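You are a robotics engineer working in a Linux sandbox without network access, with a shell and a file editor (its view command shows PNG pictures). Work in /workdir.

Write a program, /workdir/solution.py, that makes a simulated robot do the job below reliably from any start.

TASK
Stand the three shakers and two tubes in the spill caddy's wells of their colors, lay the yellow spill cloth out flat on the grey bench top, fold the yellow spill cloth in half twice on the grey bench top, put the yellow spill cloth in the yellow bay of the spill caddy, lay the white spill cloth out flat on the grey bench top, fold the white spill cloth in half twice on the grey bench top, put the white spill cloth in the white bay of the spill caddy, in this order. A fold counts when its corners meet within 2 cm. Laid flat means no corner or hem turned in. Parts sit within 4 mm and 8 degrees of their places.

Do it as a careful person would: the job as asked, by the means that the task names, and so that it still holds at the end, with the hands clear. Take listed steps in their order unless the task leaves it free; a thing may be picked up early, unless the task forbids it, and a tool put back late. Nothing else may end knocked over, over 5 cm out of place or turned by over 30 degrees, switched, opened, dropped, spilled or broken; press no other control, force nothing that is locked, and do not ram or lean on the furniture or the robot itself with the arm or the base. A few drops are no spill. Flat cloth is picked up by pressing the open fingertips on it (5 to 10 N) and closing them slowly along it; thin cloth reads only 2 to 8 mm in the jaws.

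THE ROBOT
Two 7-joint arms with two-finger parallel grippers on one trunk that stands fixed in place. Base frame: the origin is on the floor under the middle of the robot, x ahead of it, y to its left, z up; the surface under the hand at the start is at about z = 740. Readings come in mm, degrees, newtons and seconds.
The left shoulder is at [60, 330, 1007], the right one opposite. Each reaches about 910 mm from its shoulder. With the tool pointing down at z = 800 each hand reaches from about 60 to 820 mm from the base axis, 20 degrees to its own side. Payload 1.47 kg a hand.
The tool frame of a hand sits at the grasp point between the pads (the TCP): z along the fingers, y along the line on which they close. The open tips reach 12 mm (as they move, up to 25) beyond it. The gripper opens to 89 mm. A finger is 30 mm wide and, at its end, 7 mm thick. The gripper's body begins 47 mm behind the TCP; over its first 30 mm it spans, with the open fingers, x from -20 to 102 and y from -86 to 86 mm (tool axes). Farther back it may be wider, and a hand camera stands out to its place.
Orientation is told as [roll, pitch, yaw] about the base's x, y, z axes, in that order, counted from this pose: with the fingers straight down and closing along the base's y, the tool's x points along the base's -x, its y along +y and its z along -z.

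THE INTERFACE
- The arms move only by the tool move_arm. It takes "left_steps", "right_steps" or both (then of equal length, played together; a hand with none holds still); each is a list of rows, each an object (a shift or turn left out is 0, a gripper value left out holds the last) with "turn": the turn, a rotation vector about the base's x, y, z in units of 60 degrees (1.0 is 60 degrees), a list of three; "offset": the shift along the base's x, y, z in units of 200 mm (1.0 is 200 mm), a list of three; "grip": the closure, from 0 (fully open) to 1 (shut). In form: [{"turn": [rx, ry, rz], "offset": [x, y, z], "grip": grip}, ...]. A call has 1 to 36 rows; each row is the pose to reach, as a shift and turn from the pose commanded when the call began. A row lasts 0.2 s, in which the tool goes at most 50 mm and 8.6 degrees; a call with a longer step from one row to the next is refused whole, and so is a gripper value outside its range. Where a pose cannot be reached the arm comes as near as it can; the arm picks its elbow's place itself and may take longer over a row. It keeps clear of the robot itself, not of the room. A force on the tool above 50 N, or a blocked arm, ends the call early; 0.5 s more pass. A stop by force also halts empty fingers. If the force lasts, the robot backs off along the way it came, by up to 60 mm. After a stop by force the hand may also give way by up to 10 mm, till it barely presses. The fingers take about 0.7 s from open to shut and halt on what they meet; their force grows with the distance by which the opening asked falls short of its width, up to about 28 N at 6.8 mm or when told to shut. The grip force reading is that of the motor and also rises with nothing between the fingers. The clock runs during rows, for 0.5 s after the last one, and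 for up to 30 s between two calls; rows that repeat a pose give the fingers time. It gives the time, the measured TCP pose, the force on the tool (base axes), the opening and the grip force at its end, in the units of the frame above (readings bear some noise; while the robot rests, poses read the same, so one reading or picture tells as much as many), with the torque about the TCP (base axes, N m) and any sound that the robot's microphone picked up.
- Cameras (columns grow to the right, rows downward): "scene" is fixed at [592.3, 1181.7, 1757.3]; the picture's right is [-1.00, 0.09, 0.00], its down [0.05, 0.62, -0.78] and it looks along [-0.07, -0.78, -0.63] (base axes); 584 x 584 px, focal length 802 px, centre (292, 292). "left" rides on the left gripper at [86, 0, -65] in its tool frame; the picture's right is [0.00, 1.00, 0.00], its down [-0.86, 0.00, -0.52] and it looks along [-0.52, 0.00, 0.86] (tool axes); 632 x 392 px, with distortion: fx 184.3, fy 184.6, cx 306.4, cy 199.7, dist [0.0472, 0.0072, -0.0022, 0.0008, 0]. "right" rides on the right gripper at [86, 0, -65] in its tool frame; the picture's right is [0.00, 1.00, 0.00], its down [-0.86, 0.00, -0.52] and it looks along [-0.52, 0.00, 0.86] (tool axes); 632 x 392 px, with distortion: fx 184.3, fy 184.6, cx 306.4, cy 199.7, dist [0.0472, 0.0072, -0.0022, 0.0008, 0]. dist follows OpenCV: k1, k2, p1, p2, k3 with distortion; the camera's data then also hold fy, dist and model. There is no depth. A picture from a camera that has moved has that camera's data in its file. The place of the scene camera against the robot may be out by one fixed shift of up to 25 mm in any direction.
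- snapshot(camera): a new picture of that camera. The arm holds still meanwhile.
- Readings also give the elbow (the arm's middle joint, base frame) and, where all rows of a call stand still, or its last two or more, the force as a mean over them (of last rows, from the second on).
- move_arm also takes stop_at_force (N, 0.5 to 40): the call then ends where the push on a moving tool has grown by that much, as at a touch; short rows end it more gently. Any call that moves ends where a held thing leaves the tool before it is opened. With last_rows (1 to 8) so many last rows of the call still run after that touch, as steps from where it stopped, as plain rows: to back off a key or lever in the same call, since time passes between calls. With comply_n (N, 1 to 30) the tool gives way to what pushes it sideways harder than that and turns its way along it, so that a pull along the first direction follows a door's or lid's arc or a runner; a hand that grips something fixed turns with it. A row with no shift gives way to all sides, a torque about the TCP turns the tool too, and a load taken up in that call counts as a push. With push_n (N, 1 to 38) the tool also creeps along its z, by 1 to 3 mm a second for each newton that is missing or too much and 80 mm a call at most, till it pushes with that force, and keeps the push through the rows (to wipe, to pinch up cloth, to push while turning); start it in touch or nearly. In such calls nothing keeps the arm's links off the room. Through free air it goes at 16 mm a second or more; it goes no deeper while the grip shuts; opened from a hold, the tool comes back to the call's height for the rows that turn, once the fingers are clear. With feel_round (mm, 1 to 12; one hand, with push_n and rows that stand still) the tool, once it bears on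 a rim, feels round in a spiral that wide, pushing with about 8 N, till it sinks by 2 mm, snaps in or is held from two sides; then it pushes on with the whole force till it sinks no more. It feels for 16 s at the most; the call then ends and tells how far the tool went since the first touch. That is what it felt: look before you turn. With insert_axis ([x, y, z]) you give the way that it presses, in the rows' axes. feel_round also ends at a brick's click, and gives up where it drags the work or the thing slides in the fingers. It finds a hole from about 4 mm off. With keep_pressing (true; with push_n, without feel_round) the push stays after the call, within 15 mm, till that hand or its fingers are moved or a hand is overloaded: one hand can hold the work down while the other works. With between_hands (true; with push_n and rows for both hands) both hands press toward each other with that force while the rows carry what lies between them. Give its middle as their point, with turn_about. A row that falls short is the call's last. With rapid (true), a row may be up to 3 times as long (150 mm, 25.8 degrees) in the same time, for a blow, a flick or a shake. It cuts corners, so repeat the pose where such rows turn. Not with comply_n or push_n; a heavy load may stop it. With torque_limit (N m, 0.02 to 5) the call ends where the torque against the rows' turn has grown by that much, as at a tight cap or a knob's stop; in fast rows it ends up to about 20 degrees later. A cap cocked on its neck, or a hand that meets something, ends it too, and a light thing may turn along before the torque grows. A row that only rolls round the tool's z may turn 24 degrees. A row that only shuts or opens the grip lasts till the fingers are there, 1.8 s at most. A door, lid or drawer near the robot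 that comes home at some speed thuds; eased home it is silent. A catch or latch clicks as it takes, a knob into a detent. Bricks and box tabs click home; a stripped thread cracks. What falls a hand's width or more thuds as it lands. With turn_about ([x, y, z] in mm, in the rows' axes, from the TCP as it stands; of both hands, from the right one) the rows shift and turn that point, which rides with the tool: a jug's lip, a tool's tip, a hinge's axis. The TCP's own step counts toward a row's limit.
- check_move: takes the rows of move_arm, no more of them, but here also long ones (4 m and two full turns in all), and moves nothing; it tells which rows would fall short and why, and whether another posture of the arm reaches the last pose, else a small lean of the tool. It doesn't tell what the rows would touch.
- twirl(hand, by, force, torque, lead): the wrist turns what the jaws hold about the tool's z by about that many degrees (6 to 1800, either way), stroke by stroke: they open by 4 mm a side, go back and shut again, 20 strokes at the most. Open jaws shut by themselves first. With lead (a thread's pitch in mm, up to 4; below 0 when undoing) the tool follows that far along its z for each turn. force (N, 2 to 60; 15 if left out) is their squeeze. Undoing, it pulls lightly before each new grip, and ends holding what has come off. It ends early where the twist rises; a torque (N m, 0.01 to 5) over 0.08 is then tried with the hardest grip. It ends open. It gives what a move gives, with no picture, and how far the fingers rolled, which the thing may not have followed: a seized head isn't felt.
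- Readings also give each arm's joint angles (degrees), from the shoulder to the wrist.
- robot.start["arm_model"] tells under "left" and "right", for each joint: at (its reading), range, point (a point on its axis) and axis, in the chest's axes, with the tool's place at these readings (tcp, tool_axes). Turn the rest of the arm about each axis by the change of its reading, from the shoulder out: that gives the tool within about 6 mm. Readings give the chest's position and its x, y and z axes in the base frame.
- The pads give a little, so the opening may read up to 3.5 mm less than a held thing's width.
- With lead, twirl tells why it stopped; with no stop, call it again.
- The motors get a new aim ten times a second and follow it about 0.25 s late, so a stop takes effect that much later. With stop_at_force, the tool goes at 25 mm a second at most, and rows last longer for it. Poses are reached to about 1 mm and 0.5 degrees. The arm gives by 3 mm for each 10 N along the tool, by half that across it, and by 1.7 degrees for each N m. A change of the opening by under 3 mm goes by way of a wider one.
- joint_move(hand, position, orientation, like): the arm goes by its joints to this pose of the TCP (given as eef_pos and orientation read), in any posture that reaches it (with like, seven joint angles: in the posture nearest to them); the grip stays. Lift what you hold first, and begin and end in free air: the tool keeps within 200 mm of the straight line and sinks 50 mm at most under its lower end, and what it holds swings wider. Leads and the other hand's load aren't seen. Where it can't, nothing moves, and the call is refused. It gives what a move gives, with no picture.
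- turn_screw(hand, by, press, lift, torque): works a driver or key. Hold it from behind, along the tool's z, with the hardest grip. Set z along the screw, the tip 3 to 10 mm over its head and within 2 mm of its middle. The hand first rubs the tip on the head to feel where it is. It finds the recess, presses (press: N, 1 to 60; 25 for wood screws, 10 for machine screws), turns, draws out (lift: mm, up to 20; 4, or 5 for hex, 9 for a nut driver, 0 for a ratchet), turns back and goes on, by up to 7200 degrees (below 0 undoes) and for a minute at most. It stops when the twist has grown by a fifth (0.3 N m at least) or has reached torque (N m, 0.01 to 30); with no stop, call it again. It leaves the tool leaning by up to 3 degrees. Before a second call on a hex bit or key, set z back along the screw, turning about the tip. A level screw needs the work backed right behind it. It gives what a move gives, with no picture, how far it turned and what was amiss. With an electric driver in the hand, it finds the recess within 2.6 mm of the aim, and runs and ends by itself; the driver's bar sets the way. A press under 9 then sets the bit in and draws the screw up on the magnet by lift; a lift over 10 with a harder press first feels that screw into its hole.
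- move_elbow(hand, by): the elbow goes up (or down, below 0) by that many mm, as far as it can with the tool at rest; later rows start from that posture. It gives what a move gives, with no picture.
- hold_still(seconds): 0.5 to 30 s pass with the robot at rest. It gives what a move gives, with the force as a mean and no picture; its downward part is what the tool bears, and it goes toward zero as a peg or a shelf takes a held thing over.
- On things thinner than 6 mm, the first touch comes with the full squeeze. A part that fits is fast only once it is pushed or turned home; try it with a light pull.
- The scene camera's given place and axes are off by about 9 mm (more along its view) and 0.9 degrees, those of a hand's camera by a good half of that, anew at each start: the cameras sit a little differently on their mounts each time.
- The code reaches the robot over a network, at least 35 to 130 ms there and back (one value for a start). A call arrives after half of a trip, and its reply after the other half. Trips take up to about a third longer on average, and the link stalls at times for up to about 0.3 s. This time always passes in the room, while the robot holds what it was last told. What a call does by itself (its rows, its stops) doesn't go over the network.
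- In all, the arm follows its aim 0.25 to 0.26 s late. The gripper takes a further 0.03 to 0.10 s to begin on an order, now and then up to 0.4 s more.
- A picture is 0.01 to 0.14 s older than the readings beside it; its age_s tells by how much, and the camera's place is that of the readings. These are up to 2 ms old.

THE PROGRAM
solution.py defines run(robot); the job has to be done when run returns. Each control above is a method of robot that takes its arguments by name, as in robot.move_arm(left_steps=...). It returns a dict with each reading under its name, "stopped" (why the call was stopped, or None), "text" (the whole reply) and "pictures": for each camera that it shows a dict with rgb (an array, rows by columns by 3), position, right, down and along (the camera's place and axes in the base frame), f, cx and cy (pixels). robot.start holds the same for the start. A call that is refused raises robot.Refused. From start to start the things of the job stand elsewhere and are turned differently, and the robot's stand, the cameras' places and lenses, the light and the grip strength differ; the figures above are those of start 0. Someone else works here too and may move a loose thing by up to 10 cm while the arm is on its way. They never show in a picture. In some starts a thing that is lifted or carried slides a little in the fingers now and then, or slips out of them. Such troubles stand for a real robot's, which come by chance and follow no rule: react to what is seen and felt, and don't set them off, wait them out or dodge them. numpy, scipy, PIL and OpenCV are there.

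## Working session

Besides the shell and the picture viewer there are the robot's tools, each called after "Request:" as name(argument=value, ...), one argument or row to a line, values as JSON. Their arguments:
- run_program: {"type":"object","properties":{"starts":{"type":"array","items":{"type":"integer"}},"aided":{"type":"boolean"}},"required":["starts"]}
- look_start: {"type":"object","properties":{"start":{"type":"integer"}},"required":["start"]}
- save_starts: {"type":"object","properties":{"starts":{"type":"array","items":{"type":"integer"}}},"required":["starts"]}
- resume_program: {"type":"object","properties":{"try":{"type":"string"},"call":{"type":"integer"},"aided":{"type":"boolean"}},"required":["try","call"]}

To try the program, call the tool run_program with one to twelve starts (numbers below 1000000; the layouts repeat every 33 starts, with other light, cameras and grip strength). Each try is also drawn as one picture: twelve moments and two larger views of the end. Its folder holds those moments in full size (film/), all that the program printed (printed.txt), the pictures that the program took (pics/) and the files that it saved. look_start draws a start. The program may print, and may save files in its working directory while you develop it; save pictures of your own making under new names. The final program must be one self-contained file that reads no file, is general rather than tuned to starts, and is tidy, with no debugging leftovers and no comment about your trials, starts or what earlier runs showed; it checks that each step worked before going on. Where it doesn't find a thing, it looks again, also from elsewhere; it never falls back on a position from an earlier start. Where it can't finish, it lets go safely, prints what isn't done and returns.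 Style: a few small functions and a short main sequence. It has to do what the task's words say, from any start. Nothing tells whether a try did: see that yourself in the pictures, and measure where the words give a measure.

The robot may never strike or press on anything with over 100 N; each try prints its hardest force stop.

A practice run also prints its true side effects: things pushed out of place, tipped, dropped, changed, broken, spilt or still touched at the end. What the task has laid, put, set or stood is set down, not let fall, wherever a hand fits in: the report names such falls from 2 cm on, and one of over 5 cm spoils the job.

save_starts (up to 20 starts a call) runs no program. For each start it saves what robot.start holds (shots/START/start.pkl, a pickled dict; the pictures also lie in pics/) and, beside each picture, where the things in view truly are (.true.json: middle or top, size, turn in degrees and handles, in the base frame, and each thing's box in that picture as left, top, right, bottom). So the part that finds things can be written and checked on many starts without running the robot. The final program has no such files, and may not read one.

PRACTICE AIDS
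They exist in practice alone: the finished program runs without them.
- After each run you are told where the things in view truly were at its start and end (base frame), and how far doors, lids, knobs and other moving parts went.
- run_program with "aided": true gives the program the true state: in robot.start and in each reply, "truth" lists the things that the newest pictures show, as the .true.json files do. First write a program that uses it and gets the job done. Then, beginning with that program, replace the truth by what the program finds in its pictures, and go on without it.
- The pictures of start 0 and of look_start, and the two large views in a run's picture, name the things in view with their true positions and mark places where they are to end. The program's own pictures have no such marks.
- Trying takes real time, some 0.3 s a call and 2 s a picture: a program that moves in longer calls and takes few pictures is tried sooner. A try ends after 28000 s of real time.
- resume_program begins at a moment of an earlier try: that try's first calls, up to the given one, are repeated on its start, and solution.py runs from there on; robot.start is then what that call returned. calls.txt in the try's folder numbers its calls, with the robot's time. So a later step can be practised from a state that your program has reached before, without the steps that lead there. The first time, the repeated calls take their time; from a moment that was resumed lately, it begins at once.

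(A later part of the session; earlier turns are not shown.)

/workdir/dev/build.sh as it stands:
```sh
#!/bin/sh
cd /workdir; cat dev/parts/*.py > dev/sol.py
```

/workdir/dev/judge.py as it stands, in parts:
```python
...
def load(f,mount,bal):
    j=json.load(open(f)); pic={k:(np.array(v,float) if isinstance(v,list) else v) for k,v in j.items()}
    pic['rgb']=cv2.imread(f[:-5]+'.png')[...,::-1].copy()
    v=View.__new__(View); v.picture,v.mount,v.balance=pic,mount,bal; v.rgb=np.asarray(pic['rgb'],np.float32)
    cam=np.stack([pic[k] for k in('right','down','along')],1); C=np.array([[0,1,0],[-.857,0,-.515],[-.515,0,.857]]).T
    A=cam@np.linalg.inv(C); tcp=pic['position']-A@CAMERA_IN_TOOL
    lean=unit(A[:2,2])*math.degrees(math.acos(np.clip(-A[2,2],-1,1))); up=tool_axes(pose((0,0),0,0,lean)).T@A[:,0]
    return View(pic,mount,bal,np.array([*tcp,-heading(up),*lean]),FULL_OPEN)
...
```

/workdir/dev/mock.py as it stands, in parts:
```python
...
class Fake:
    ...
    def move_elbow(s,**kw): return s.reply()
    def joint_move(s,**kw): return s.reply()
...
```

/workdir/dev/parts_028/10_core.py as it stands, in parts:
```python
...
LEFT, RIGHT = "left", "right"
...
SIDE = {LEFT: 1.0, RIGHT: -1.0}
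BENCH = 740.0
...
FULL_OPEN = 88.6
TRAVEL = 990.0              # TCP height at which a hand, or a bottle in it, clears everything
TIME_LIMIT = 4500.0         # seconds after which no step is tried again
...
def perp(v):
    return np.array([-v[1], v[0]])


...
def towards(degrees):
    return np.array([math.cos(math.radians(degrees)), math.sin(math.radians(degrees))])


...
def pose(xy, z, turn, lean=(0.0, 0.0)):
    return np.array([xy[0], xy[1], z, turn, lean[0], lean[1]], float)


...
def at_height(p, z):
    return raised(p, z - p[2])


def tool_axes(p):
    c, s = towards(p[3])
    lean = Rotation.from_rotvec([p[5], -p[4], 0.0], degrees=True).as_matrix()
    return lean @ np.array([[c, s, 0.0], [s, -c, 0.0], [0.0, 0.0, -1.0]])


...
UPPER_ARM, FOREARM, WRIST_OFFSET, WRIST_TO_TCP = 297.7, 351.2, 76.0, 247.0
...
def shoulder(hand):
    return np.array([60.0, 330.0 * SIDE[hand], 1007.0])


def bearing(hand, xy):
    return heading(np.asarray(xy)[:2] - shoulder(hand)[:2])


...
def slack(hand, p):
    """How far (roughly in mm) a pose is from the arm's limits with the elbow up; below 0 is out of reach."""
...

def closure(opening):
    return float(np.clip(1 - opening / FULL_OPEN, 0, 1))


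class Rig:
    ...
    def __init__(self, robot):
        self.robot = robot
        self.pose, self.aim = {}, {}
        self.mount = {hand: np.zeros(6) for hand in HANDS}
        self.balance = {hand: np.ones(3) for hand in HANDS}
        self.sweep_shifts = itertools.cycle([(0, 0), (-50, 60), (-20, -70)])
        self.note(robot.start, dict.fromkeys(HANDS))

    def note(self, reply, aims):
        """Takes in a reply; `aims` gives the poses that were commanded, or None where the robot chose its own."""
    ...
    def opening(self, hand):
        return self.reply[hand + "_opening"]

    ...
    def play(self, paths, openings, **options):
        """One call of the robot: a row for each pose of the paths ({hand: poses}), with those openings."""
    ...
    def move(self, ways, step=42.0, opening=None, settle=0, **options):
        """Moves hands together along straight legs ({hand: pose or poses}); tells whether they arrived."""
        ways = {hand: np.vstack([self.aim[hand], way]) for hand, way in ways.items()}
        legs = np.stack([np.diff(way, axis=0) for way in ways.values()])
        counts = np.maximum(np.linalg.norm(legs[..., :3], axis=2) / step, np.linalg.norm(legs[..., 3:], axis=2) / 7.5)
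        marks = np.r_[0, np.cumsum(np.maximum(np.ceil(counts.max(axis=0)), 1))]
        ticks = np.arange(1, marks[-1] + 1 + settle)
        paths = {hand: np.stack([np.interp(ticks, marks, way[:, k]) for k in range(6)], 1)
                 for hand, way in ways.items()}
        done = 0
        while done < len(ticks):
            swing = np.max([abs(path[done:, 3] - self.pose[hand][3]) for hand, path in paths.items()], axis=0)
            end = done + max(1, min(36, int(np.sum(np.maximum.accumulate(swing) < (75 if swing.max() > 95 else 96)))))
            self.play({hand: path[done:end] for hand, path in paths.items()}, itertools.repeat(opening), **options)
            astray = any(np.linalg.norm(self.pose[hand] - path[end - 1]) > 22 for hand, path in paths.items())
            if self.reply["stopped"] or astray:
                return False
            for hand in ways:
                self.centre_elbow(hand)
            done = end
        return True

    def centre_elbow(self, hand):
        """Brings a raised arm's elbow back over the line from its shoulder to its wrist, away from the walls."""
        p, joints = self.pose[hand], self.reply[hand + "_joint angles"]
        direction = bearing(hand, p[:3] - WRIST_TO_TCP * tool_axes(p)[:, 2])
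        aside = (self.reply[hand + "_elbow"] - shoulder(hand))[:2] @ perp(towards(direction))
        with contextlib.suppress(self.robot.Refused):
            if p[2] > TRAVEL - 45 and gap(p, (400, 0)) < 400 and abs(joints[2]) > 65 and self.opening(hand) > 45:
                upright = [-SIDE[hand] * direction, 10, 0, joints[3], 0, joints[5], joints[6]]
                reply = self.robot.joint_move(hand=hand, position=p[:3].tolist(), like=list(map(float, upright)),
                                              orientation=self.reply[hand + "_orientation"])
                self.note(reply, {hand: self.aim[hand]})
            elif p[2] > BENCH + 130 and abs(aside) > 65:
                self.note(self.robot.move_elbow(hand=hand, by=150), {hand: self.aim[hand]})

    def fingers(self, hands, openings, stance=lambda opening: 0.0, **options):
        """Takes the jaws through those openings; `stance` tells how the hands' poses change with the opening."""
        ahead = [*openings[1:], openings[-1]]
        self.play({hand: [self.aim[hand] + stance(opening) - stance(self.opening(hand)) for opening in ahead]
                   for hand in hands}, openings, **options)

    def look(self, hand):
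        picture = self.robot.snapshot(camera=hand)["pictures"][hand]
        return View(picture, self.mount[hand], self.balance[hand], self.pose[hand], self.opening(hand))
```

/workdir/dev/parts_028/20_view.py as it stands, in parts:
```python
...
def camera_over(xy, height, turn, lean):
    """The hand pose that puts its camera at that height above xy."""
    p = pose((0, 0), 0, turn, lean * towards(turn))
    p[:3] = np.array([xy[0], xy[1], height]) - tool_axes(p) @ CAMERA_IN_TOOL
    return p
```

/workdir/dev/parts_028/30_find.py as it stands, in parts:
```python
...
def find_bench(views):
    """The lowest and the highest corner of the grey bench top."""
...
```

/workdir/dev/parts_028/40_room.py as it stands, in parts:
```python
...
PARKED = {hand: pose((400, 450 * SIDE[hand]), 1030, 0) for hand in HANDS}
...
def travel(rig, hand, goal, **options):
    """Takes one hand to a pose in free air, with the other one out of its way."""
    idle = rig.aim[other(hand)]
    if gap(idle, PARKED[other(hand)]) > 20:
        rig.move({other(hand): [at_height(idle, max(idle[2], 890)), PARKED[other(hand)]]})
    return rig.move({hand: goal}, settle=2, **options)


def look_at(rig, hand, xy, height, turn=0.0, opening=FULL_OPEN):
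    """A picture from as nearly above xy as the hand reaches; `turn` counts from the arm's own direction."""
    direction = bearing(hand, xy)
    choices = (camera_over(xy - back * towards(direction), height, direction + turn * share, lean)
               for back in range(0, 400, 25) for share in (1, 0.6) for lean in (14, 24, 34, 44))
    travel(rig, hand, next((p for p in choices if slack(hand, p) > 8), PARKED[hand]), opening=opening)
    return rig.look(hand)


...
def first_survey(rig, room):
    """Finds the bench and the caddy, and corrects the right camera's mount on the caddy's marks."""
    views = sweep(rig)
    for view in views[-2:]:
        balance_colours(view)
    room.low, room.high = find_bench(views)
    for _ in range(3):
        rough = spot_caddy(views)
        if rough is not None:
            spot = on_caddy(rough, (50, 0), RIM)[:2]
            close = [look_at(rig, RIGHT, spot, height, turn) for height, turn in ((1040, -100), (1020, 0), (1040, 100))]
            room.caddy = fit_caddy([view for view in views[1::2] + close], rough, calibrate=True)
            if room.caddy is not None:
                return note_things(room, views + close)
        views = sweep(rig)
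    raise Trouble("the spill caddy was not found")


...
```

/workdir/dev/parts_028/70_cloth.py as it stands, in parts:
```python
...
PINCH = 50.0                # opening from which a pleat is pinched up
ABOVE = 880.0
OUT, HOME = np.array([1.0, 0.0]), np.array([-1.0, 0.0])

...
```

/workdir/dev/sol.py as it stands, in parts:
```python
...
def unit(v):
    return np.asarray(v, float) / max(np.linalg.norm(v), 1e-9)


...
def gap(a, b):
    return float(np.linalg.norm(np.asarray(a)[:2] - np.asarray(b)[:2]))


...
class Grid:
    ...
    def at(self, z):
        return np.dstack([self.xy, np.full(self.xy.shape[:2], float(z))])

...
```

```bash
cd /workdir; cat > dev/ik.py <<'E'
import pickle,sys,re,glob,numpy as np
sys.path.insert(0,'/workdir/dev')
from sol import *
ST=pickle.load(open('/workdir/shots/0/start.pkl','rb')); M=ST['arm_model']
def rot(a,t):
    K=np.array([[0,-a[2],a[1]],[a[2],0,-a[0]],[-a[1],a[0],0]]); return np.eye(3)+math.sin(t)*K+(1-math.cos(t))*K@K
class Arm:
    def __init__(s,hand):
        m=M[hand]; J=m['joints']; s.at=np.array([j['at'] for j in J]); s.pt=np.array([j['point'] for j in J])+[0,0,1007.1]; s.ax=np.array([unit(j['axis']) for j in J])
        s.rng=np.array([j['range'] for j in J],float); s.tcp=np.array(m['tcp'])+[0,0,1007.1]; s.A=np.array(m['tool_axes']).T; s.el=np.array(ST[hand+'_elbow'])
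    def fk(s,q):
        R,t=np.eye(3),np.zeros(3); P=[];X=[]
        for k in range(7):
            p,a=R@s.pt[k]+t,R@s.ax[k]; P.append(p); X.append(a)
            if k==3: el=R@s.el+t
            r=rot(a,math.radians(q[k]-s.at[k])); R,t=r@R,r@(t-p)+p
        return R@s.tcp+t,R@s.A,np.array(P),np.array(X),el
    def jac(s,q):
        c,A,P,X,el=s.fk(q); return np.vstack([np.cross(X,c-P).T/1000,X.T]),c,A,el
    def step(s,q,pos,A1,W=np.ones(7),n=3):
        for _ in range(n):
            J,c,A,el=s.jac(q); e=np.r_[(pos-c)/1000,Rotation.from_matrix(A1@A.T).as_rotvec()]
            JW=J*W; q=q+np.degrees(W*(JW.T@np.linalg.solve(JW@JW.T+1e-4*np.eye(6),e)))
        return q
def calls(f):
    out=[]
    for l in open(f):
        m=re.search(r'R(\d+) \[([^\]]*)\] \[([^\]]*)\] F\S+ \S+ \S+ w(\S+) g\S+ J\[([^\]]*)\] E\[([^\]]*)\]',l)
        if m:
            v=lambda s:np.array(s.split(','),float); A=Rotation.from_euler('xyz',v(m[3]),degrees=True).as_matrix()*[-1,1,-1]
            out.append(dict(n=int(m[1]),pos=v(m[2]),A=A,q=v(m[5]),el=v(m[6]),w=float(m[4]),line=l))
    return out
if __name__=='__main__':
    np.set_printoptions(precision=0,suppress=True,linewidth=200)
    print({k:(v if k!='joints' else v[:2]) for k,v in M['right'].items()})
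    a=Arm('right'); print(a.rng.T); C=calls('/workdir/runs/028_start418/log.txt'); print(a.fk(C[5]['q'])[0],C[5]['pos'],a.fk(C[5]['q'])[4],C[5]['el'],abs(a.fk(C[5]['q'])[1]-C[5]['A']).max())
    k=0
    for f in sorted(glob.glob('/workdir/runs/028_start*/log.txt')):
        C=calls(f)
        for c0,c1 in zip(C,C[1:]):
            if c1['n'] and c1['el'][1]<-470 and gap(c0['pos'],c1['pos'])>100 and k<24:
                q=c0['q']; rv=Rotation.from_matrix(c1['A']@c0['A'].T).as_rotvec(); k+=1
                for t in np.linspace(0,1,25)[1:]: q=a.step(q,c0['pos']+t*(c1['pos']-c0['pos']),Rotation.from_rotvec(t*rv).as_matrix()@c0['A'])
                print(f[-11:-8],c0['pos'],c1['pos'],c0['q'][:3],'->',c1['q'][:3],q[:3],c1['el'],a.fk(q)[4])
E
python3 dev/ik.py
```

```text
{'at': [42.94, -8.13, -13.57, 111.59, -1.97, 76.32, -150.04], 'range': [[-175.0, 175.0], [-116.0, 118.0], [-175.0, 175.0], [-3.0, 181.0], [-175.0, 175.0], [-95.0, 178.0], [-175.0, 175.0]], 'point': [[60.0, -330.0, 0.0], [60.0, -330.0, 0.0], [29.7, -358.2, 290.1], [75.0, -332.8, 297.3], [380.5, -159.8, 291.6], [380.5, -159.8, 291.6], [446.4, -121.8, 194.6]], 'axis': [[0.0, 0.0, 1.0], [-0.6813, 0.7321, 0.0], [-0.1035, -0.0963, 0.99], [-0.4921, 0.8699, 0.0332], [0.8418, 0.4853, -0.2364], [-0.4995, 0.8663, -0.0002], [0.0002, -0.0001, -1.0]], 'slides': [False, False, False, False, False, False, False], 'tcp': [446.4, -121.8, 44.8], 'tool_axes': [[-1.0, -0.0001, -0.0002], [-0.0001, 1.0, -0.0001], [0.0002, -0.0001, -1.0]]}Traceback (most recent call last):
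  File "/workdir/dev/ik.py", line 36, in <module>
    a=Arm('right'); print(a.rng.T); C=calls('/workdir/runs/028_start418/log.txt'); print(a.fk(C[5]['q'])[0],C[5]['pos'],a.fk(C[5]['q'])[4],C[5]['el'],abs(a.fk(C[5]['q'])[1]-C[5]['A']).max())
  File "/workdir/dev/ik.py", line 9, in __init__
    m=M[hand]; J=m['joints']; s.at=np.array([j['at'] for j in J]); s.pt=np.array([j['point'] for j in J])+[0,0,1007.1]; s.ax=np.array([unit(j['axis']) for j in J])
                 ~^^^^^^^^^^
KeyError: 'joints'
```

```bash
cd /workdir && python3 - <<'E'
p='dev/ik.py'; s=open(p).read()
s=s.replace("""m=M[hand]; J=m['joints']; s.at=np.array([j['at'] for j in J]); s.pt=np.array([j['point'] for j in J])+[0,0,1007.1]; s.ax=np.array([unit(j['axis']) for j in J])""","""m=M[hand]; s.at=np.array(m['at']); s.pt=np.array(m['point'])+[0,0,1007.1]; s.ax=np.array([unit(j) for j in m['axis']])""")
s=s.replace("np.array([j['range'] for j in J],float)","np.array(m['range'],float)").replace("    print({k:(v if k!='joints' else v[:2]) for k,v in M['right'].items()})\n","").replace(" print(a.rng.T);","")
open(p,'w').write(s)
E
python3 dev/ik.py
```

```text
[ 456. -177.  959.] [ 456. -181.  956.] [  88. -305. 1305.] [  89. -306. 1303.] 0.00730134029676776
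396 [746. 136. 951.] [ 268. -344.  952.] [36. 54.  0.] -> [-154.   74.  122.] [-157.   71.  124.] [-170. -488. 1113.] [-170. -476. 1134.]
396 [ 363. -109.  822.] [ 401. -448. 1028.] [48. -4. -6.] -> [ 45. -40. -49.] [ 41. -37. -47.] [ -26. -472. 1255.] [ -25. -458. 1265.]
396 [361. -83. 822.] [ 399. -451. 1031.] [50.  0. -5.] -> [ 46. -40. -49.] [ 42. -38. -47.] [ -24. -476. 1253.] [ -26. -462. 1263.]
396 [347. -93. 822.] [ 400. -450. 1030.] [ 62.  -3. -16.] -> [ 56. -49. -53.] [ 52. -45. -52.] [ -15. -519. 1223.] [ -21. -502. 1240.]
396 [468. 106. 892.] [ 390. -376.  989.] [ 65.  31. -23.] -> [ 49. -42. -45.] [ 45. -40. -43.] [ -22. -483. 1251.] [ -24. -469. 1260.]
396 [364. -88. 822.] [ 401. -450. 1032.] [50.  0. -5.] -> [ 46. -40. -49.] [ 42. -38. -47.] [ -26. -475. 1253.] [ -25. -461. 1264.]
396 [356. -81. 824.] [ 400. -451. 1027.] [ 71.   0. -25.] -> [ 61. -54. -55.] [ 57. -50. -54.] [  -8. -540. 1206.] [ -15. -525. 1223.]
403 [415. -85. 823.] [ 400. -449. 1029.] [ 80.   8. -39.] -> [ 61. -55. -54.] [ 59. -53. -54.] [ -10. -543. 1200.] [ -13. -537. 1212.]
403 [413. -86. 823.] [ 403. -452. 1028.] [ 59.   6. -18.] -> [ 53. -45. -53.] [ 46. -40. -50.] [ -18. -503. 1236.] [ -21. -476. 1257.]
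403 [411. -86. 823.] [ 398. -448. 1029.] [ 68.   6. -27.] -> [ 58. -51. -53.] [ 53. -47. -52.] [ -16. -530. 1215.] [ -22. -508. 1235.]
405 [331.  29. 822.] [ 403. -451. 1033.] [ 71.  14. -12.] -> [ 56. -47. -53.] [ 53. -45. -52.] [ -16. -513. 1228.] [ -16. -505. 1239.]
405 [346.  18. 820.] [ 403. -450. 1029.] [ 74.  14. -17.] -> [ 57. -49. -54.] [ 55. -47. -54.] [ -11. -519. 1222.] [ -14. -514. 1233.]
415 [407. -41. 822.] [ 403. -450. 1030.] [ 60.  10. -15.] -> [ 48. -41. -51.] [ 45. -39. -49.] [ -22. -482. 1251.] [ -21. -471. 1260.]
418 [ 299. -274.  951.] [ 359. -376.  997.] [ 36. -36. -13.] -> [ 47. -44. -40.] [ 47. -44. -40.] [ -31. -480. 1246.] [ -32. -483. 1249.]
418 [294. 118. 910.] [ 406. -284.  942.] [ 72.  11. -10.] -> [ 54. -42. -42.] [ 53. -42. -41.] [ -11. -484. 1251.] [ -11. -484. 1255.]
418 [369.  -2. 824.] [ 384. -265.  970.] [ 77.  12. -25.] -> [ 61. -40. -38.] [ 62. -40. -39.] [  14. -484. 1257.] [  15. -485. 1261.]
418 [ 466. -380.  823.] [ 286. -309.  904.] [-10.  -3.   3.] -> [ 28. -95. -36.] [  2. -86.   0.] [-187. -501. 1026.] [-231. -341. 1081.]
423 [ 594. -239.  950.] [ 430. -272. 1079.] [ 63.   6. -48.] -> [ 62. -46. -36.] [ 62. -46. -35.] [   4. -504. 1240.] [   3. -505. 1244.]
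423 [357. -74. 822.] [ 401. -448. 1032.] [ 83.   1. -36.] -> [ 67. -60. -55.] [ 63. -55. -54.] [   2. -561. 1181.] [  -3. -550. 1202.]
425 [363. -50. 822.] [ 400. -449. 1030.] [ 86.   4. -36.] -> [ 66. -59. -55.] [ 62. -55. -54.] [   4. -563. 1182.] [  -6. -549. 1202.]
425 [364. -23. 823.] [ 400. -450. 1031.] [ 82.   9. -31.] -> [ 63. -56. -55.] [ 61. -53. -54.] [  -4. -548. 1193.] [  -8. -542. 1209.]
425 [361. -27. 822.] [ 400. -451. 1028.] [ 82.   9. -31.] -> [ 63. -56. -55.] [ 60. -53. -54.] [  -4. -552. 1195.] [  -9. -542. 1208.]
425 [366. -29. 821.] [ 399. -450. 1029.] [57.  8. -6.] -> [ 50. -44. -51.] [ 43. -39. -48.] [ -24. -492. 1239.] [ -26. -466. 1261.]
425 [360. -32. 821.] [ 401. -450. 1033.] [ 81.   8. -30.] -> [ 63. -56. -54.] [ 60. -53. -54.] [  -3. -549. 1198.] [  -8. -540. 1211.]
```

```bash
cd /workdir && cat > /tmp/ed3.py <<'E'
def rep(f,a,b):
    p='dev/parts/'+f; s=open(p).read(); assert s.count(a)==1,(f,a,s.count(a)); open(p,'w').write(s.replace(a,b))
rep('10_core.py','''def closure(opening):''','''def elbow_places(hand, model, joints, path):
    """Where the elbow will be along a path, from its shoulder; the arm makes each step with the least joint motion."""
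    for p in [*path, path[-1]]:
        points = np.vstack([model["point"], model["tcp"]]) - model["point"][0]
        axes = np.vstack([model["axis"], model["tool_axes"]])
        for k, angle in enumerate(np.subtract(joints, model["at"])):
            turn = Rotation.from_rotvec(angle * axes[k], degrees=True)
            points[k:], axes[k:] = points[k] + turn.apply(points[k:] - points[k]), turn.apply(axes[k:])
        yield points[3]
        rates = np.vstack([np.cross(axes[:7], points[7] - points[:7]).T / 1000, axes[:7].T])
        turn = Rotation.from_matrix(tool_axes(p) @ axes[7:]).as_rotvec()
        joints = joints + np.degrees(np.linalg.pinv(rates, 0.01) @ [*(p[:3] - shoulder(hand) - points[7]) / 1000, *turn])


def arm_direction(hand, p):
    return bearing(hand, p[:3] - WRIST_TO_TCP * tool_axes(p)[:, 2])


def closure(opening):''')
rep('10_core.py','''        self.sweep_shifts =''','''        self.elbow_room = {LEFT: math.inf, RIGHT: 80.0}     # how far an elbow may swing outward
        self.sweep_shifts =''')
s=open('dev/parts/10_core.py').read()
a=s.index('        done = 0\n'); b=s.index('    def fingers(')
s=s[:a]+'''        done = 0
        while done < len(ticks):
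            end = done + min(self.rows_at_once(hand, path[done:]) for hand, path in paths.items())
            self.play({hand: path[done:end] for hand, path in paths.items()}, itertools.repeat(opening), **options)
            astray = any(np.linalg.norm(self.pose[hand] - path[end - 1]) > 22 for hand, path in paths.items())
            if self.reply["stopped"] or astray:
                if "blocked" in (self.reply["stopped"] or ""):
                    self.centre_elbows(ways)
                return False
            self.centre_elbows(ways)
            done = end
        return True

    def rows_at_once(self, hand, path):
        """How many poses of a path the arm can take before its elbow has to be seen to."""
        swing = np.maximum.accumulate(abs(path[:, 3] - self.pose[hand][3]))
        count = np.clip(np.sum(swing < (75 if swing[-1] > 95 else 96)), 1, 36)
        _, *elbows = elbow_places(hand, self.robot.start["arm_model"][hand], self.reply[hand + "_joint angles"], path[:count])
        return next((k for k in range(2, count) if self.nears_wall(hand, path[k], elbows[k], 0)), int(count))

    def nears_wall(self, hand, p, elbow, margin):
        """Whether the elbow has swung out of a raised arm's line, to within that margin of the room it has."""
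        aside = SIDE[hand] * elbow[:2] @ perp(towards(arm_direction(hand, p)))
        return p[2] > BENCH + 130 and aside > 30 - margin / 2 and SIDE[hand] * elbow[1] > self.elbow_room[hand] - margin

    def centre_elbows(self, hands):
        """Brings a raised arm's elbow back over the line from its shoulder to its wrist, away from the walls."""
        for hand in hands:
            p, joints = self.pose[hand], self.reply[hand + "_joint angles"]
            direction, elbow = arm_direction(hand, p), self.reply[hand + "_elbow"] - shoulder(hand)
            free = p[2] > TRAVEL - 45 and gap(p, (400, 0)) < 400 and self.opening(hand) > 45
            with contextlib.suppress(self.robot.Refused):
                if free and abs(joints[2]) > 65 and np.linalg.norm(elbow[:2]) < 2 * self.elbow_room[hand]:
                    upright = [-SIDE[hand] * direction, 10, 0, joints[3], 0, joints[5], joints[6]]
                    reply = self.robot.joint_move(hand=hand, position=p[:3].tolist(), like=list(map(float, upright)),
                                                  orientation=self.reply[hand + "_orientation"])
                    self.note(reply, {hand: self.aim[hand]})
                elif (p[2] > BENCH + 130 and abs(elbow[:2] @ perp(towards(direction))) > 65
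                      or self.nears_wall(hand, p, elbow, 40)):
                    self.note(self.robot.move_elbow(hand=hand, by=150), {hand: self.aim[hand]})

'''+s[b:]
open('dev/parts/10_core.py','w').write(s)
rep('40_room.py','''    room.low, room.high = find_bench(views)
''','''    room.low, room.high = find_bench(views)
    rig.elbow_room[RIGHT] = shoulder(RIGHT)[1] - room.low[1] - 175
''')
rep('40_room.py','''    direction = bearing(hand, xy)
    choices = (camera_over(xy - back * towards(direction), height, direction + turn * share, lean)
               for back in range(0, 400, 25) for share in (1, 0.6) for lean in (14, 24, 34, 44))
    travel(rig, hand, next((p for p in choices if slack(hand, p) > 8), PARKED[hand]), opening=opening)
    return rig.look(hand)
''','''    direction, distance = bearing(hand, xy), max(gap(xy, shoulder(hand)), 350)
    choices = (camera_over(shoulder(hand)[:2] + (distance - back) * towards(direction), height, direction + turn * share, lean)
               for back in range(0, 400, 25) for share in (1, 0.6) for lean in (14, 24, 34, 44))
    goal = next((p for p in choices if slack(hand, p) > 8), PARKED[hand])
    if not travel(rig, hand, [at_height(rig.aim[hand], max(rig.aim[hand][2], ABOVE)), goal], opening=opening):
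        travel(rig, hand, goal, opening=opening)
    return rig.look(hand)
''')
rep('70_cloth.py','ABOVE = 880.0\n','')
rep('10_core.py','TRAVEL = 990.0 ','ABOVE = 880.0               # TCP height at which empty fingers clear everything\nTRAVEL = 990.0 ')
E
python3 /tmp/ed3.py && sh dev/final.sh; grep -h -B1 -A4 'arm was blocked' runs/028_start418/log.txt | grep 'stopped in' | sed 's/row [0-9]*//' | sort | uniq -c; cat dev/t23.py | cut -c1-200
```

```text
unused globals []
lines 1926 longest 127
    151    TEXT stopped in  (right hand): the arm was blocked (forearm on something outside); the commanded pose is now the measured one
      7    TEXT stopped in  (right hand): the arm was blocked; the commanded pose is now the measured one
import os; os.makedirs('/tmp/dry',exist_ok=True); os.chdir('/tmp/dry')
import sys; sys.path.insert(0,'/workdir/dev')
from off import *
from t12 import room_of
import sol, io, contextlib, traceback, types
sys.modules['devx']=types.SimpleNamespace(save=lambda *a:None,u8=lambda a:np.clip(a,0,255).astype('u1')[...,::-1].copy(),text=lambda *a:None)
import devx2
from mock import Fake, rect
np.set_printoptions(precision=0,suppress=True)
sf,lb,sp,eo=shortfall,lies_in_bay,spin,even_out
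def one(s):
  out=[]
  for c in BAYS:
    f=Fake(); rig=Rig(f); r=room_of(s); r.bare=np.ones(BENCH_GRID.xy.shape[:2],bool); st={'k':0,'a':2}
    def see(rig,room,colour):
        k=st['k']; st['k']+=1
        look_at(rig,RIGHT,room.zone,1120)
        return [lambda:rect(room.zone+[50,200],130,150,20),lambda:rect(room.zone+[30,0],120,110,30),lambda:rect(room.zone+[30,0],245,150,80),lambda:rect(room.zone+[30,0],249,249,4),lambda:rect(room.st
    def track(fn):
        def g(*a):
            o=fn(*a); st['a']=heading(o)-45; return o
        return g
    sol.see_cloth=see; sol.spin=track(sp); sol.even_out=track(eo)
    G=iter([(5,0),(5,0),(22,1) if s%2 else (11,3)]+[(11,3)]*9); sol.survey=lambda *a:None; sol.shortfall=lambda *a:(sf(*a),np.array(next(G),float))[1]; sol.caddy_in_place=lambda *a:True
    sol.lies_in_bay=lambda *a:(lb(*a),True)[1]
    buf=io.StringIO()
    try:
        with contextlib.redirect_stdout(buf): put_away(rig,r,c)
    except Exception: out.append(traceback.format_exc())
    out.append(f"{s} {c[0]} {f.n} {[l[:44] for l in buf.getvalue().split(chr(10)) if l.startswith(('bay','T ','SPIN','EVEN','NOTE'))]} {len(f.low)} {sorted(f.low,key=lambda x:x[2])[:1]}")
  return '\n'.join(out)
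from multiprocessing import Pool
with Pool(8) as p: print('\n'.join(p.map(one,list(map(int,sys.argv[1:])))))
```

```bash
cd /workdir && ls dev/parts && wc -l dev/parts/* && cat dev/final.sh && cat dev/parts/10_core.py
```

```text
10_core.py
20_view.py
30_find.py
40_room.py
50_bottles.py
60_outline.py
70_cloth.py
80_fold.py
90_main.py
  267 dev/parts/10_core.py
  162 dev/parts/20_view.py
  194 dev/parts/30_find.py
  176 dev/parts/40_room.py
  261 dev/parts/50_bottles.py
  120 dev/parts/60_outline.py
  303 dev/parts/70_cloth.py
  431 dev/parts/80_fold.py
   57 dev/parts/90_main.py
 1971 total
#!/bin/sh
# builds the self-contained file
cd /workdir; sh dev/build.sh
grep -v '#DEV' dev/sol.py | python3 -c "
import sys,re
s=sys.stdin.read()
s=re.sub(r'\n+(# -{20,})', r'\n\n\n\1', s)
s=re.sub(r'\n{4,}', '\n\n\n', s)
sys.stdout.write(s.rstrip()+'\n')" > dev/final.py
python3 dev/lint.py dev/final.py
"""Stock the spill caddy: stand the bottles in their wells, then flatten, fold and stow both cloths.

A hand pose is [x, y, z, turn, lean_x, lean_y] in mm and degrees: `turn` is the compass direction of
the hand's camera side, and `lean` is the way and angle by which the fingers point off straight down.
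"""
import collections
import contextlib
import itertools
import math

import cv2
import numpy as np
from scipy import ndimage, optimize
from scipy.spatial.transform import Rotation

LEFT, RIGHT = "left", "right"
HANDS = (LEFT, RIGHT)
SIDE = {LEFT: 1.0, RIGHT: -1.0}
BENCH = 740.0
TIP = 24.5                  # the nearly shut fingertips reach this far beyond the TCP
FULL_OPEN = 88.6
ABOVE = 880.0               # TCP height at which empty fingers clear everything
TRAVEL = 990.0              # TCP height at which a hand, or a bottle in it, clears everything
TIME_LIMIT = 4500.0         # seconds after which no step is tried again


class Trouble(Exception):
    """A step did not work out."""


# ---------------------------------------------------------------- geometry

def unit(v):
    return np.asarray(v, float) / max(np.linalg.norm(v), 1e-9)


def perp(v):
    return np.array([-v[1], v[0]])


def heading(v):
    return math.degrees(math.atan2(v[1], v[0]))


def towards(degrees):
    return np.array([math.cos(math.radians(degrees)), math.sin(math.radians(degrees))])


def wrap(degrees):
    return (degrees + 180.0) % 360.0 - 180.0


def gap(a, b):
    return float(np.linalg.norm(np.asarray(a)[:2] - np.asarray(b)[:2]))


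def pose(xy, z, turn, lean=(0.0, 0.0)):
    return np.array([xy[0], xy[1], z, turn, lean[0], lean[1]], float)


def raised(p, dz):
    return p + [0, 0, dz, 0, 0, 0]


def at_height(p, z):
    return raised(p, z - p[2])


def tool_axes(p):
    c, s = towards(p[3])
    lean = Rotation.from_rotvec([p[5], -p[4], 0.0], degrees=True).as_matrix()
    return lean @ np.array([[c, s, 0.0], [s, -c, 0.0], [0.0, 0.0, -1.0]])


def drawn_back(p, distance):
    return p - [*(distance * tool_axes(p)[:, 2]), 0, 0, 0]


def tips_at(xy, height, turn, lean=(0.0, 0.0)):
    """The hand pose that has the middle between its fingertips at that height over the bench."""
    return drawn_back(pose(xy, BENCH + 1 + height, turn, lean), TIP)


# ---------------------------------------------------------------- the arms

UPPER_ARM, FOREARM, WRIST_OFFSET, WRIST_TO_TCP = 297.7, 351.2, 76.0, 247.0
FOREARM_KINK = math.radians(12.8)


def shoulder(hand):
    return np.array([60.0, 330.0 * SIDE[hand], 1007.0])


def bearing(hand, xy):
    return heading(np.asarray(xy)[:2] - shoulder(hand)[:2])


def wrist_turn(hand, xy, direction):
    """The value of `turn` for that direction which lies within the wrist's range at xy."""
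    return bearing(hand, xy) + wrap(direction - bearing(hand, xy))


def slack(hand, p):
    """How far (roughly in mm) a pose is from the arm's limits with the elbow up; below 0 is out of reach."""
    axes = tool_axes(p)
    z, radial = axes[:, 2], np.zeros(3)
    for _ in range(3):
        span = p[:3] - WRIST_TO_TCP * z - WRIST_OFFSET * radial - shoulder(hand)
        length, along, level = np.linalg.norm(span), unit(span), unit([*perp(span), 0.0])
        cosine = (FOREARM ** 2 + length ** 2 - UPPER_ARM ** 2) / (2 * FOREARM * length)
        droop = math.acos(np.clip(cosine, -1, 1)) + FOREARM_KINK
        under = math.cos(droop) * np.cross(level, along) - math.sin(droop) * along
        twist = math.atan(z @ level / (z @ under + math.copysign(0.1, z @ under)))
        radial = unit(np.cross(z, math.cos(twist) * level - math.sin(twist) * under))
    roll = math.degrees(math.atan2(np.cross(axes[:, 0], radial) @ z, axes[:, 0] @ radial))
    nominal = p[3] - bearing(hand, p)
    roll = nominal + wrap(roll - nominal)
    return min(UPPER_ARM + FOREARM - 3 - length, length - 165,
               2 * (163 - abs(roll)), 3 * (68 - abs(math.degrees(twist))))


def way_slack(hand, poses):
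    """The least slack along straight moves through the poses."""
    halves = [(a + b) / 2 for a, b in zip(poses, poses[1:])]
    return min(slack(hand, p) for p in [*poses, *halves])


def within_reach(hand, p):
    """The pose, brought in toward the shoulder if it is too far out."""
    while slack(hand, p) < 0 and gap(p, shoulder(hand)) > 550:
        p = p - [*(10 * towards(bearing(hand, p))), 0, 0, 0, 0]
    return p


def elbow_places(hand, model, joints, path):
    """Where the elbow will be along a path, from its shoulder; the arm makes each step with the least joint motion."""
    for p in [*path, path[-1]]:
        points = np.vstack([model["point"], model["tcp"]]) - model["point"][0]
        axes = np.vstack([model["axis"], model["tool_axes"]])
        for k, angle in enumerate(np.subtract(joints, model["at"])):
            turn = Rotation.from_rotvec(angle * axes[k], degrees=True)
            points[k:], axes[k:] = points[k] + turn.apply(points[k:] - points[k]), turn.apply(axes[k:])
        yield points[3]
        rates = np.vstack([np.cross(axes[:7], points[7] - points[:7]).T / 1000, axes[:7].T])
        turn = Rotation.from_matrix(tool_axes(p) @ axes[7:]).as_rotvec()
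        joints = joints + np.degrees(np.linalg.pinv(rates, 0.01) @ [*(p[:3] - shoulder(hand) - points[7]) / 1000, *turn])


def arm_direction(hand, p):
    return bearing(hand, p[:3] - WRIST_TO_TCP * tool_axes(p)[:, 2])


def closure(opening):
    return float(np.clip(1 - opening / FULL_OPEN, 0, 1))


class Rig:
    """The robot, with its latest readings and the corrections found for its hand cameras."""

    def __init__(self, robot):
        self.robot = robot
        self.pose, self.aim = {}, {}
        self.mount = {hand: np.zeros(6) for hand in HANDS}
        self.balance = {hand: np.ones(3) for hand in HANDS}
        self.elbow_room = {LEFT: math.inf, RIGHT: 80.0}     # how far an elbow may swing outward
        self.sweep_shifts = itertools.cycle([(0, 0), (-50, 60), (-20, -70)])
        self.note(robot.start, dict.fromkeys(HANDS))

    def note(self, reply, aims):
        """Takes in a reply; `aims` gives the poses that were commanded, or None where the robot chose its own."""
        self.reply = reply
        for hand in HANDS:
            axes = Rotation.from_euler("xyz", reply[hand + "_orientation"], degrees=True).as_matrix() * [-1, 1, -1]
            lean = unit(axes[:2, 2]) * math.degrees(math.acos(np.clip(-axes[2, 2], -1, 1)))
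            upright = tool_axes(pose((0, 0), 0, 0, lean)).T @ axes[:, 0]
            place = reply[hand + "_eef_pos"]
            rough = bearing(hand, place) + SIDE[hand] * reply[hand + "_joint angles"][6]
            self.pose[hand] = np.array([*place, rough + wrap(-heading(upright) - rough), *lean])
        for hand, aim in aims.items():
            kept = aim is not None and not reply.get("stopped") and np.linalg.norm(aim - self.pose[hand]) < 6
            self.aim[hand] = 0.8 * aim + 0.2 * self.pose[hand] if kept else self.pose[hand].copy()

    def has_time(self):
        return self.reply["t"] < TIME_LIMIT

    def opening(self, hand):
        return self.reply[hand + "_opening"]

    def force(self, hand):
        return np.array(self.reply[hand + "_contact_force"])

    def moment(self, hand):
        return np.array(self.reply[hand + "_moment"])

    def play(self, paths, openings, **options):
        """One call of the robot: a row for each pose of the paths ({hand: poses}), with those openings."""
        steps = {}
        for hand, path in paths.items():
            start, back = self.aim[hand], tool_axes(self.aim[hand]).T
            steps[hand + "_steps"] = [
                {"offset": ((p - start)[:3] / 200).tolist(),
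                 "turn": (Rotation.from_matrix(tool_axes(p) @ back).as_rotvec(degrees=True) / 60).tolist(),
                 **({} if opening is None else {"grip": closure(opening)})} for p, opening in zip(path, openings)]
        self.note(self.robot.move_arm(**steps, **options),
                  {hand: None if "push_n" in options else path[-1] for hand, path in paths.items()})

    def move(self, ways, step=42.0, opening=None, settle=0, **options):
        """Moves hands together along straight legs ({hand: pose or poses}); tells whether they arrived."""
        ways = {hand: np.vstack([self.aim[hand], way]) for hand, way in ways.items()}
        legs = np.stack([np.diff(way, axis=0) for way in ways.values()])
        counts = np.maximum(np.linalg.norm(legs[..., :3], axis=2) / step, np.linalg.norm(legs[..., 3:], axis=2) / 7.5)
        marks = np.r_[0, np.cumsum(np.maximum(np.ceil(counts.max(axis=0)), 1))]
        ticks = np.arange(1, marks[-1] + 1 + settle)
        paths = {hand: np.stack([np.interp(ticks, marks, way[:, k]) for k in range(6)], 1)
                 for hand, way in ways.items()}
        done = 0
        while done < len(ticks):
            end = done + min(self.rows_at_once(hand, path[done:]) for hand, path in paths.items())
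            self.play({hand: path[done:end] for hand, path in paths.items()}, itertools.repeat(opening), **options)
            astray = any(np.linalg.norm(self.pose[hand] - path[end - 1]) > 22 for hand, path in paths.items())
            if self.reply["stopped"] or astray:
                if "blocked" in (self.reply["stopped"] or ""):
                    self.centre_elbows(ways)
                return False
            self.centre_elbows(ways)
            done = end
        return True

    def rows_at_once(self, hand, path):
        """How many poses of a path the arm can take before its elbow has to be seen to."""
        swing = np.maximum.accumulate(abs(path[:, 3] - self.pose[hand][3]))
        count = np.clip(np.sum(swing < (75 if swing[-1] > 95 else 96)), 1, 36)
        _, *elbows = elbow_places(hand, self.robot.start["arm_model"][hand], self.reply[hand + "_joint angles"], path[:count])
        return next((k for k in range(2, count) if self.nears_wall(hand, path[k], elbows[k], 0)), int(count))

    def nears_wall(self, hand, p, elbow, margin):
        """Whether the elbow has swung out of a raised arm's line, to within that margin of the room it has."""
        aside = SIDE[hand] * elbow[:2] @ perp(towards(arm_direction(hand, p)))
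        return p[2] > BENCH + 130 and aside > 30 - margin / 2 and SIDE[hand] * elbow[1] > self.elbow_room[hand] - margin

    def centre_elbows(self, hands):
        """Brings a raised arm's elbow back over the line from its shoulder to its wrist, away from the walls."""
        for hand in hands:
            p, joints = self.pose[hand], self.reply[hand + "_joint angles"]
            direction, elbow = arm_direction(hand, p), self.reply[hand + "_elbow"] - shoulder(hand)
            free = p[2] > TRAVEL - 45 and gap(p, (400, 0)) < 400 and self.opening(hand) > 45
            with contextlib.suppress(self.robot.Refused):
                if free and abs(joints[2]) > 65 and np.linalg.norm(elbow[:2]) < 2 * self.elbow_room[hand]:
                    upright = [-SIDE[hand] * direction, 10, 0, joints[3], 0, joints[5], joints[6]]
                    reply = self.robot.joint_move(hand=hand, position=p[:3].tolist(), like=list(map(float, upright)),
                                                  orientation=self.reply[hand + "_orientation"])
                    self.note(reply, {hand: self.aim[hand]})
                elif (p[2] > BENCH + 130 and abs(elbow[:2] @ perp(towards(direction))) > 65
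                      or self.nears_wall(hand, p, elbow, 40)):
                    self.note(self.robot.move_elbow(hand=hand, by=150), {hand: self.aim[hand]})

    def fingers(self, hands, openings, stance=lambda opening: 0.0, **options):
        """Takes the jaws through those openings; `stance` tells how the hands' poses change with the opening."""
        ahead = [*openings[1:], openings[-1]]
        self.play({hand: [self.aim[hand] + stance(opening) - stance(self.opening(hand)) for opening in ahead]
                   for hand in hands}, openings, **options)

    def look(self, hand):
        picture = self.robot.snapshot(camera=hand)["pictures"][hand]
        return View(picture, self.mount[hand], self.balance[hand], self.pose[hand], self.opening(hand))
```

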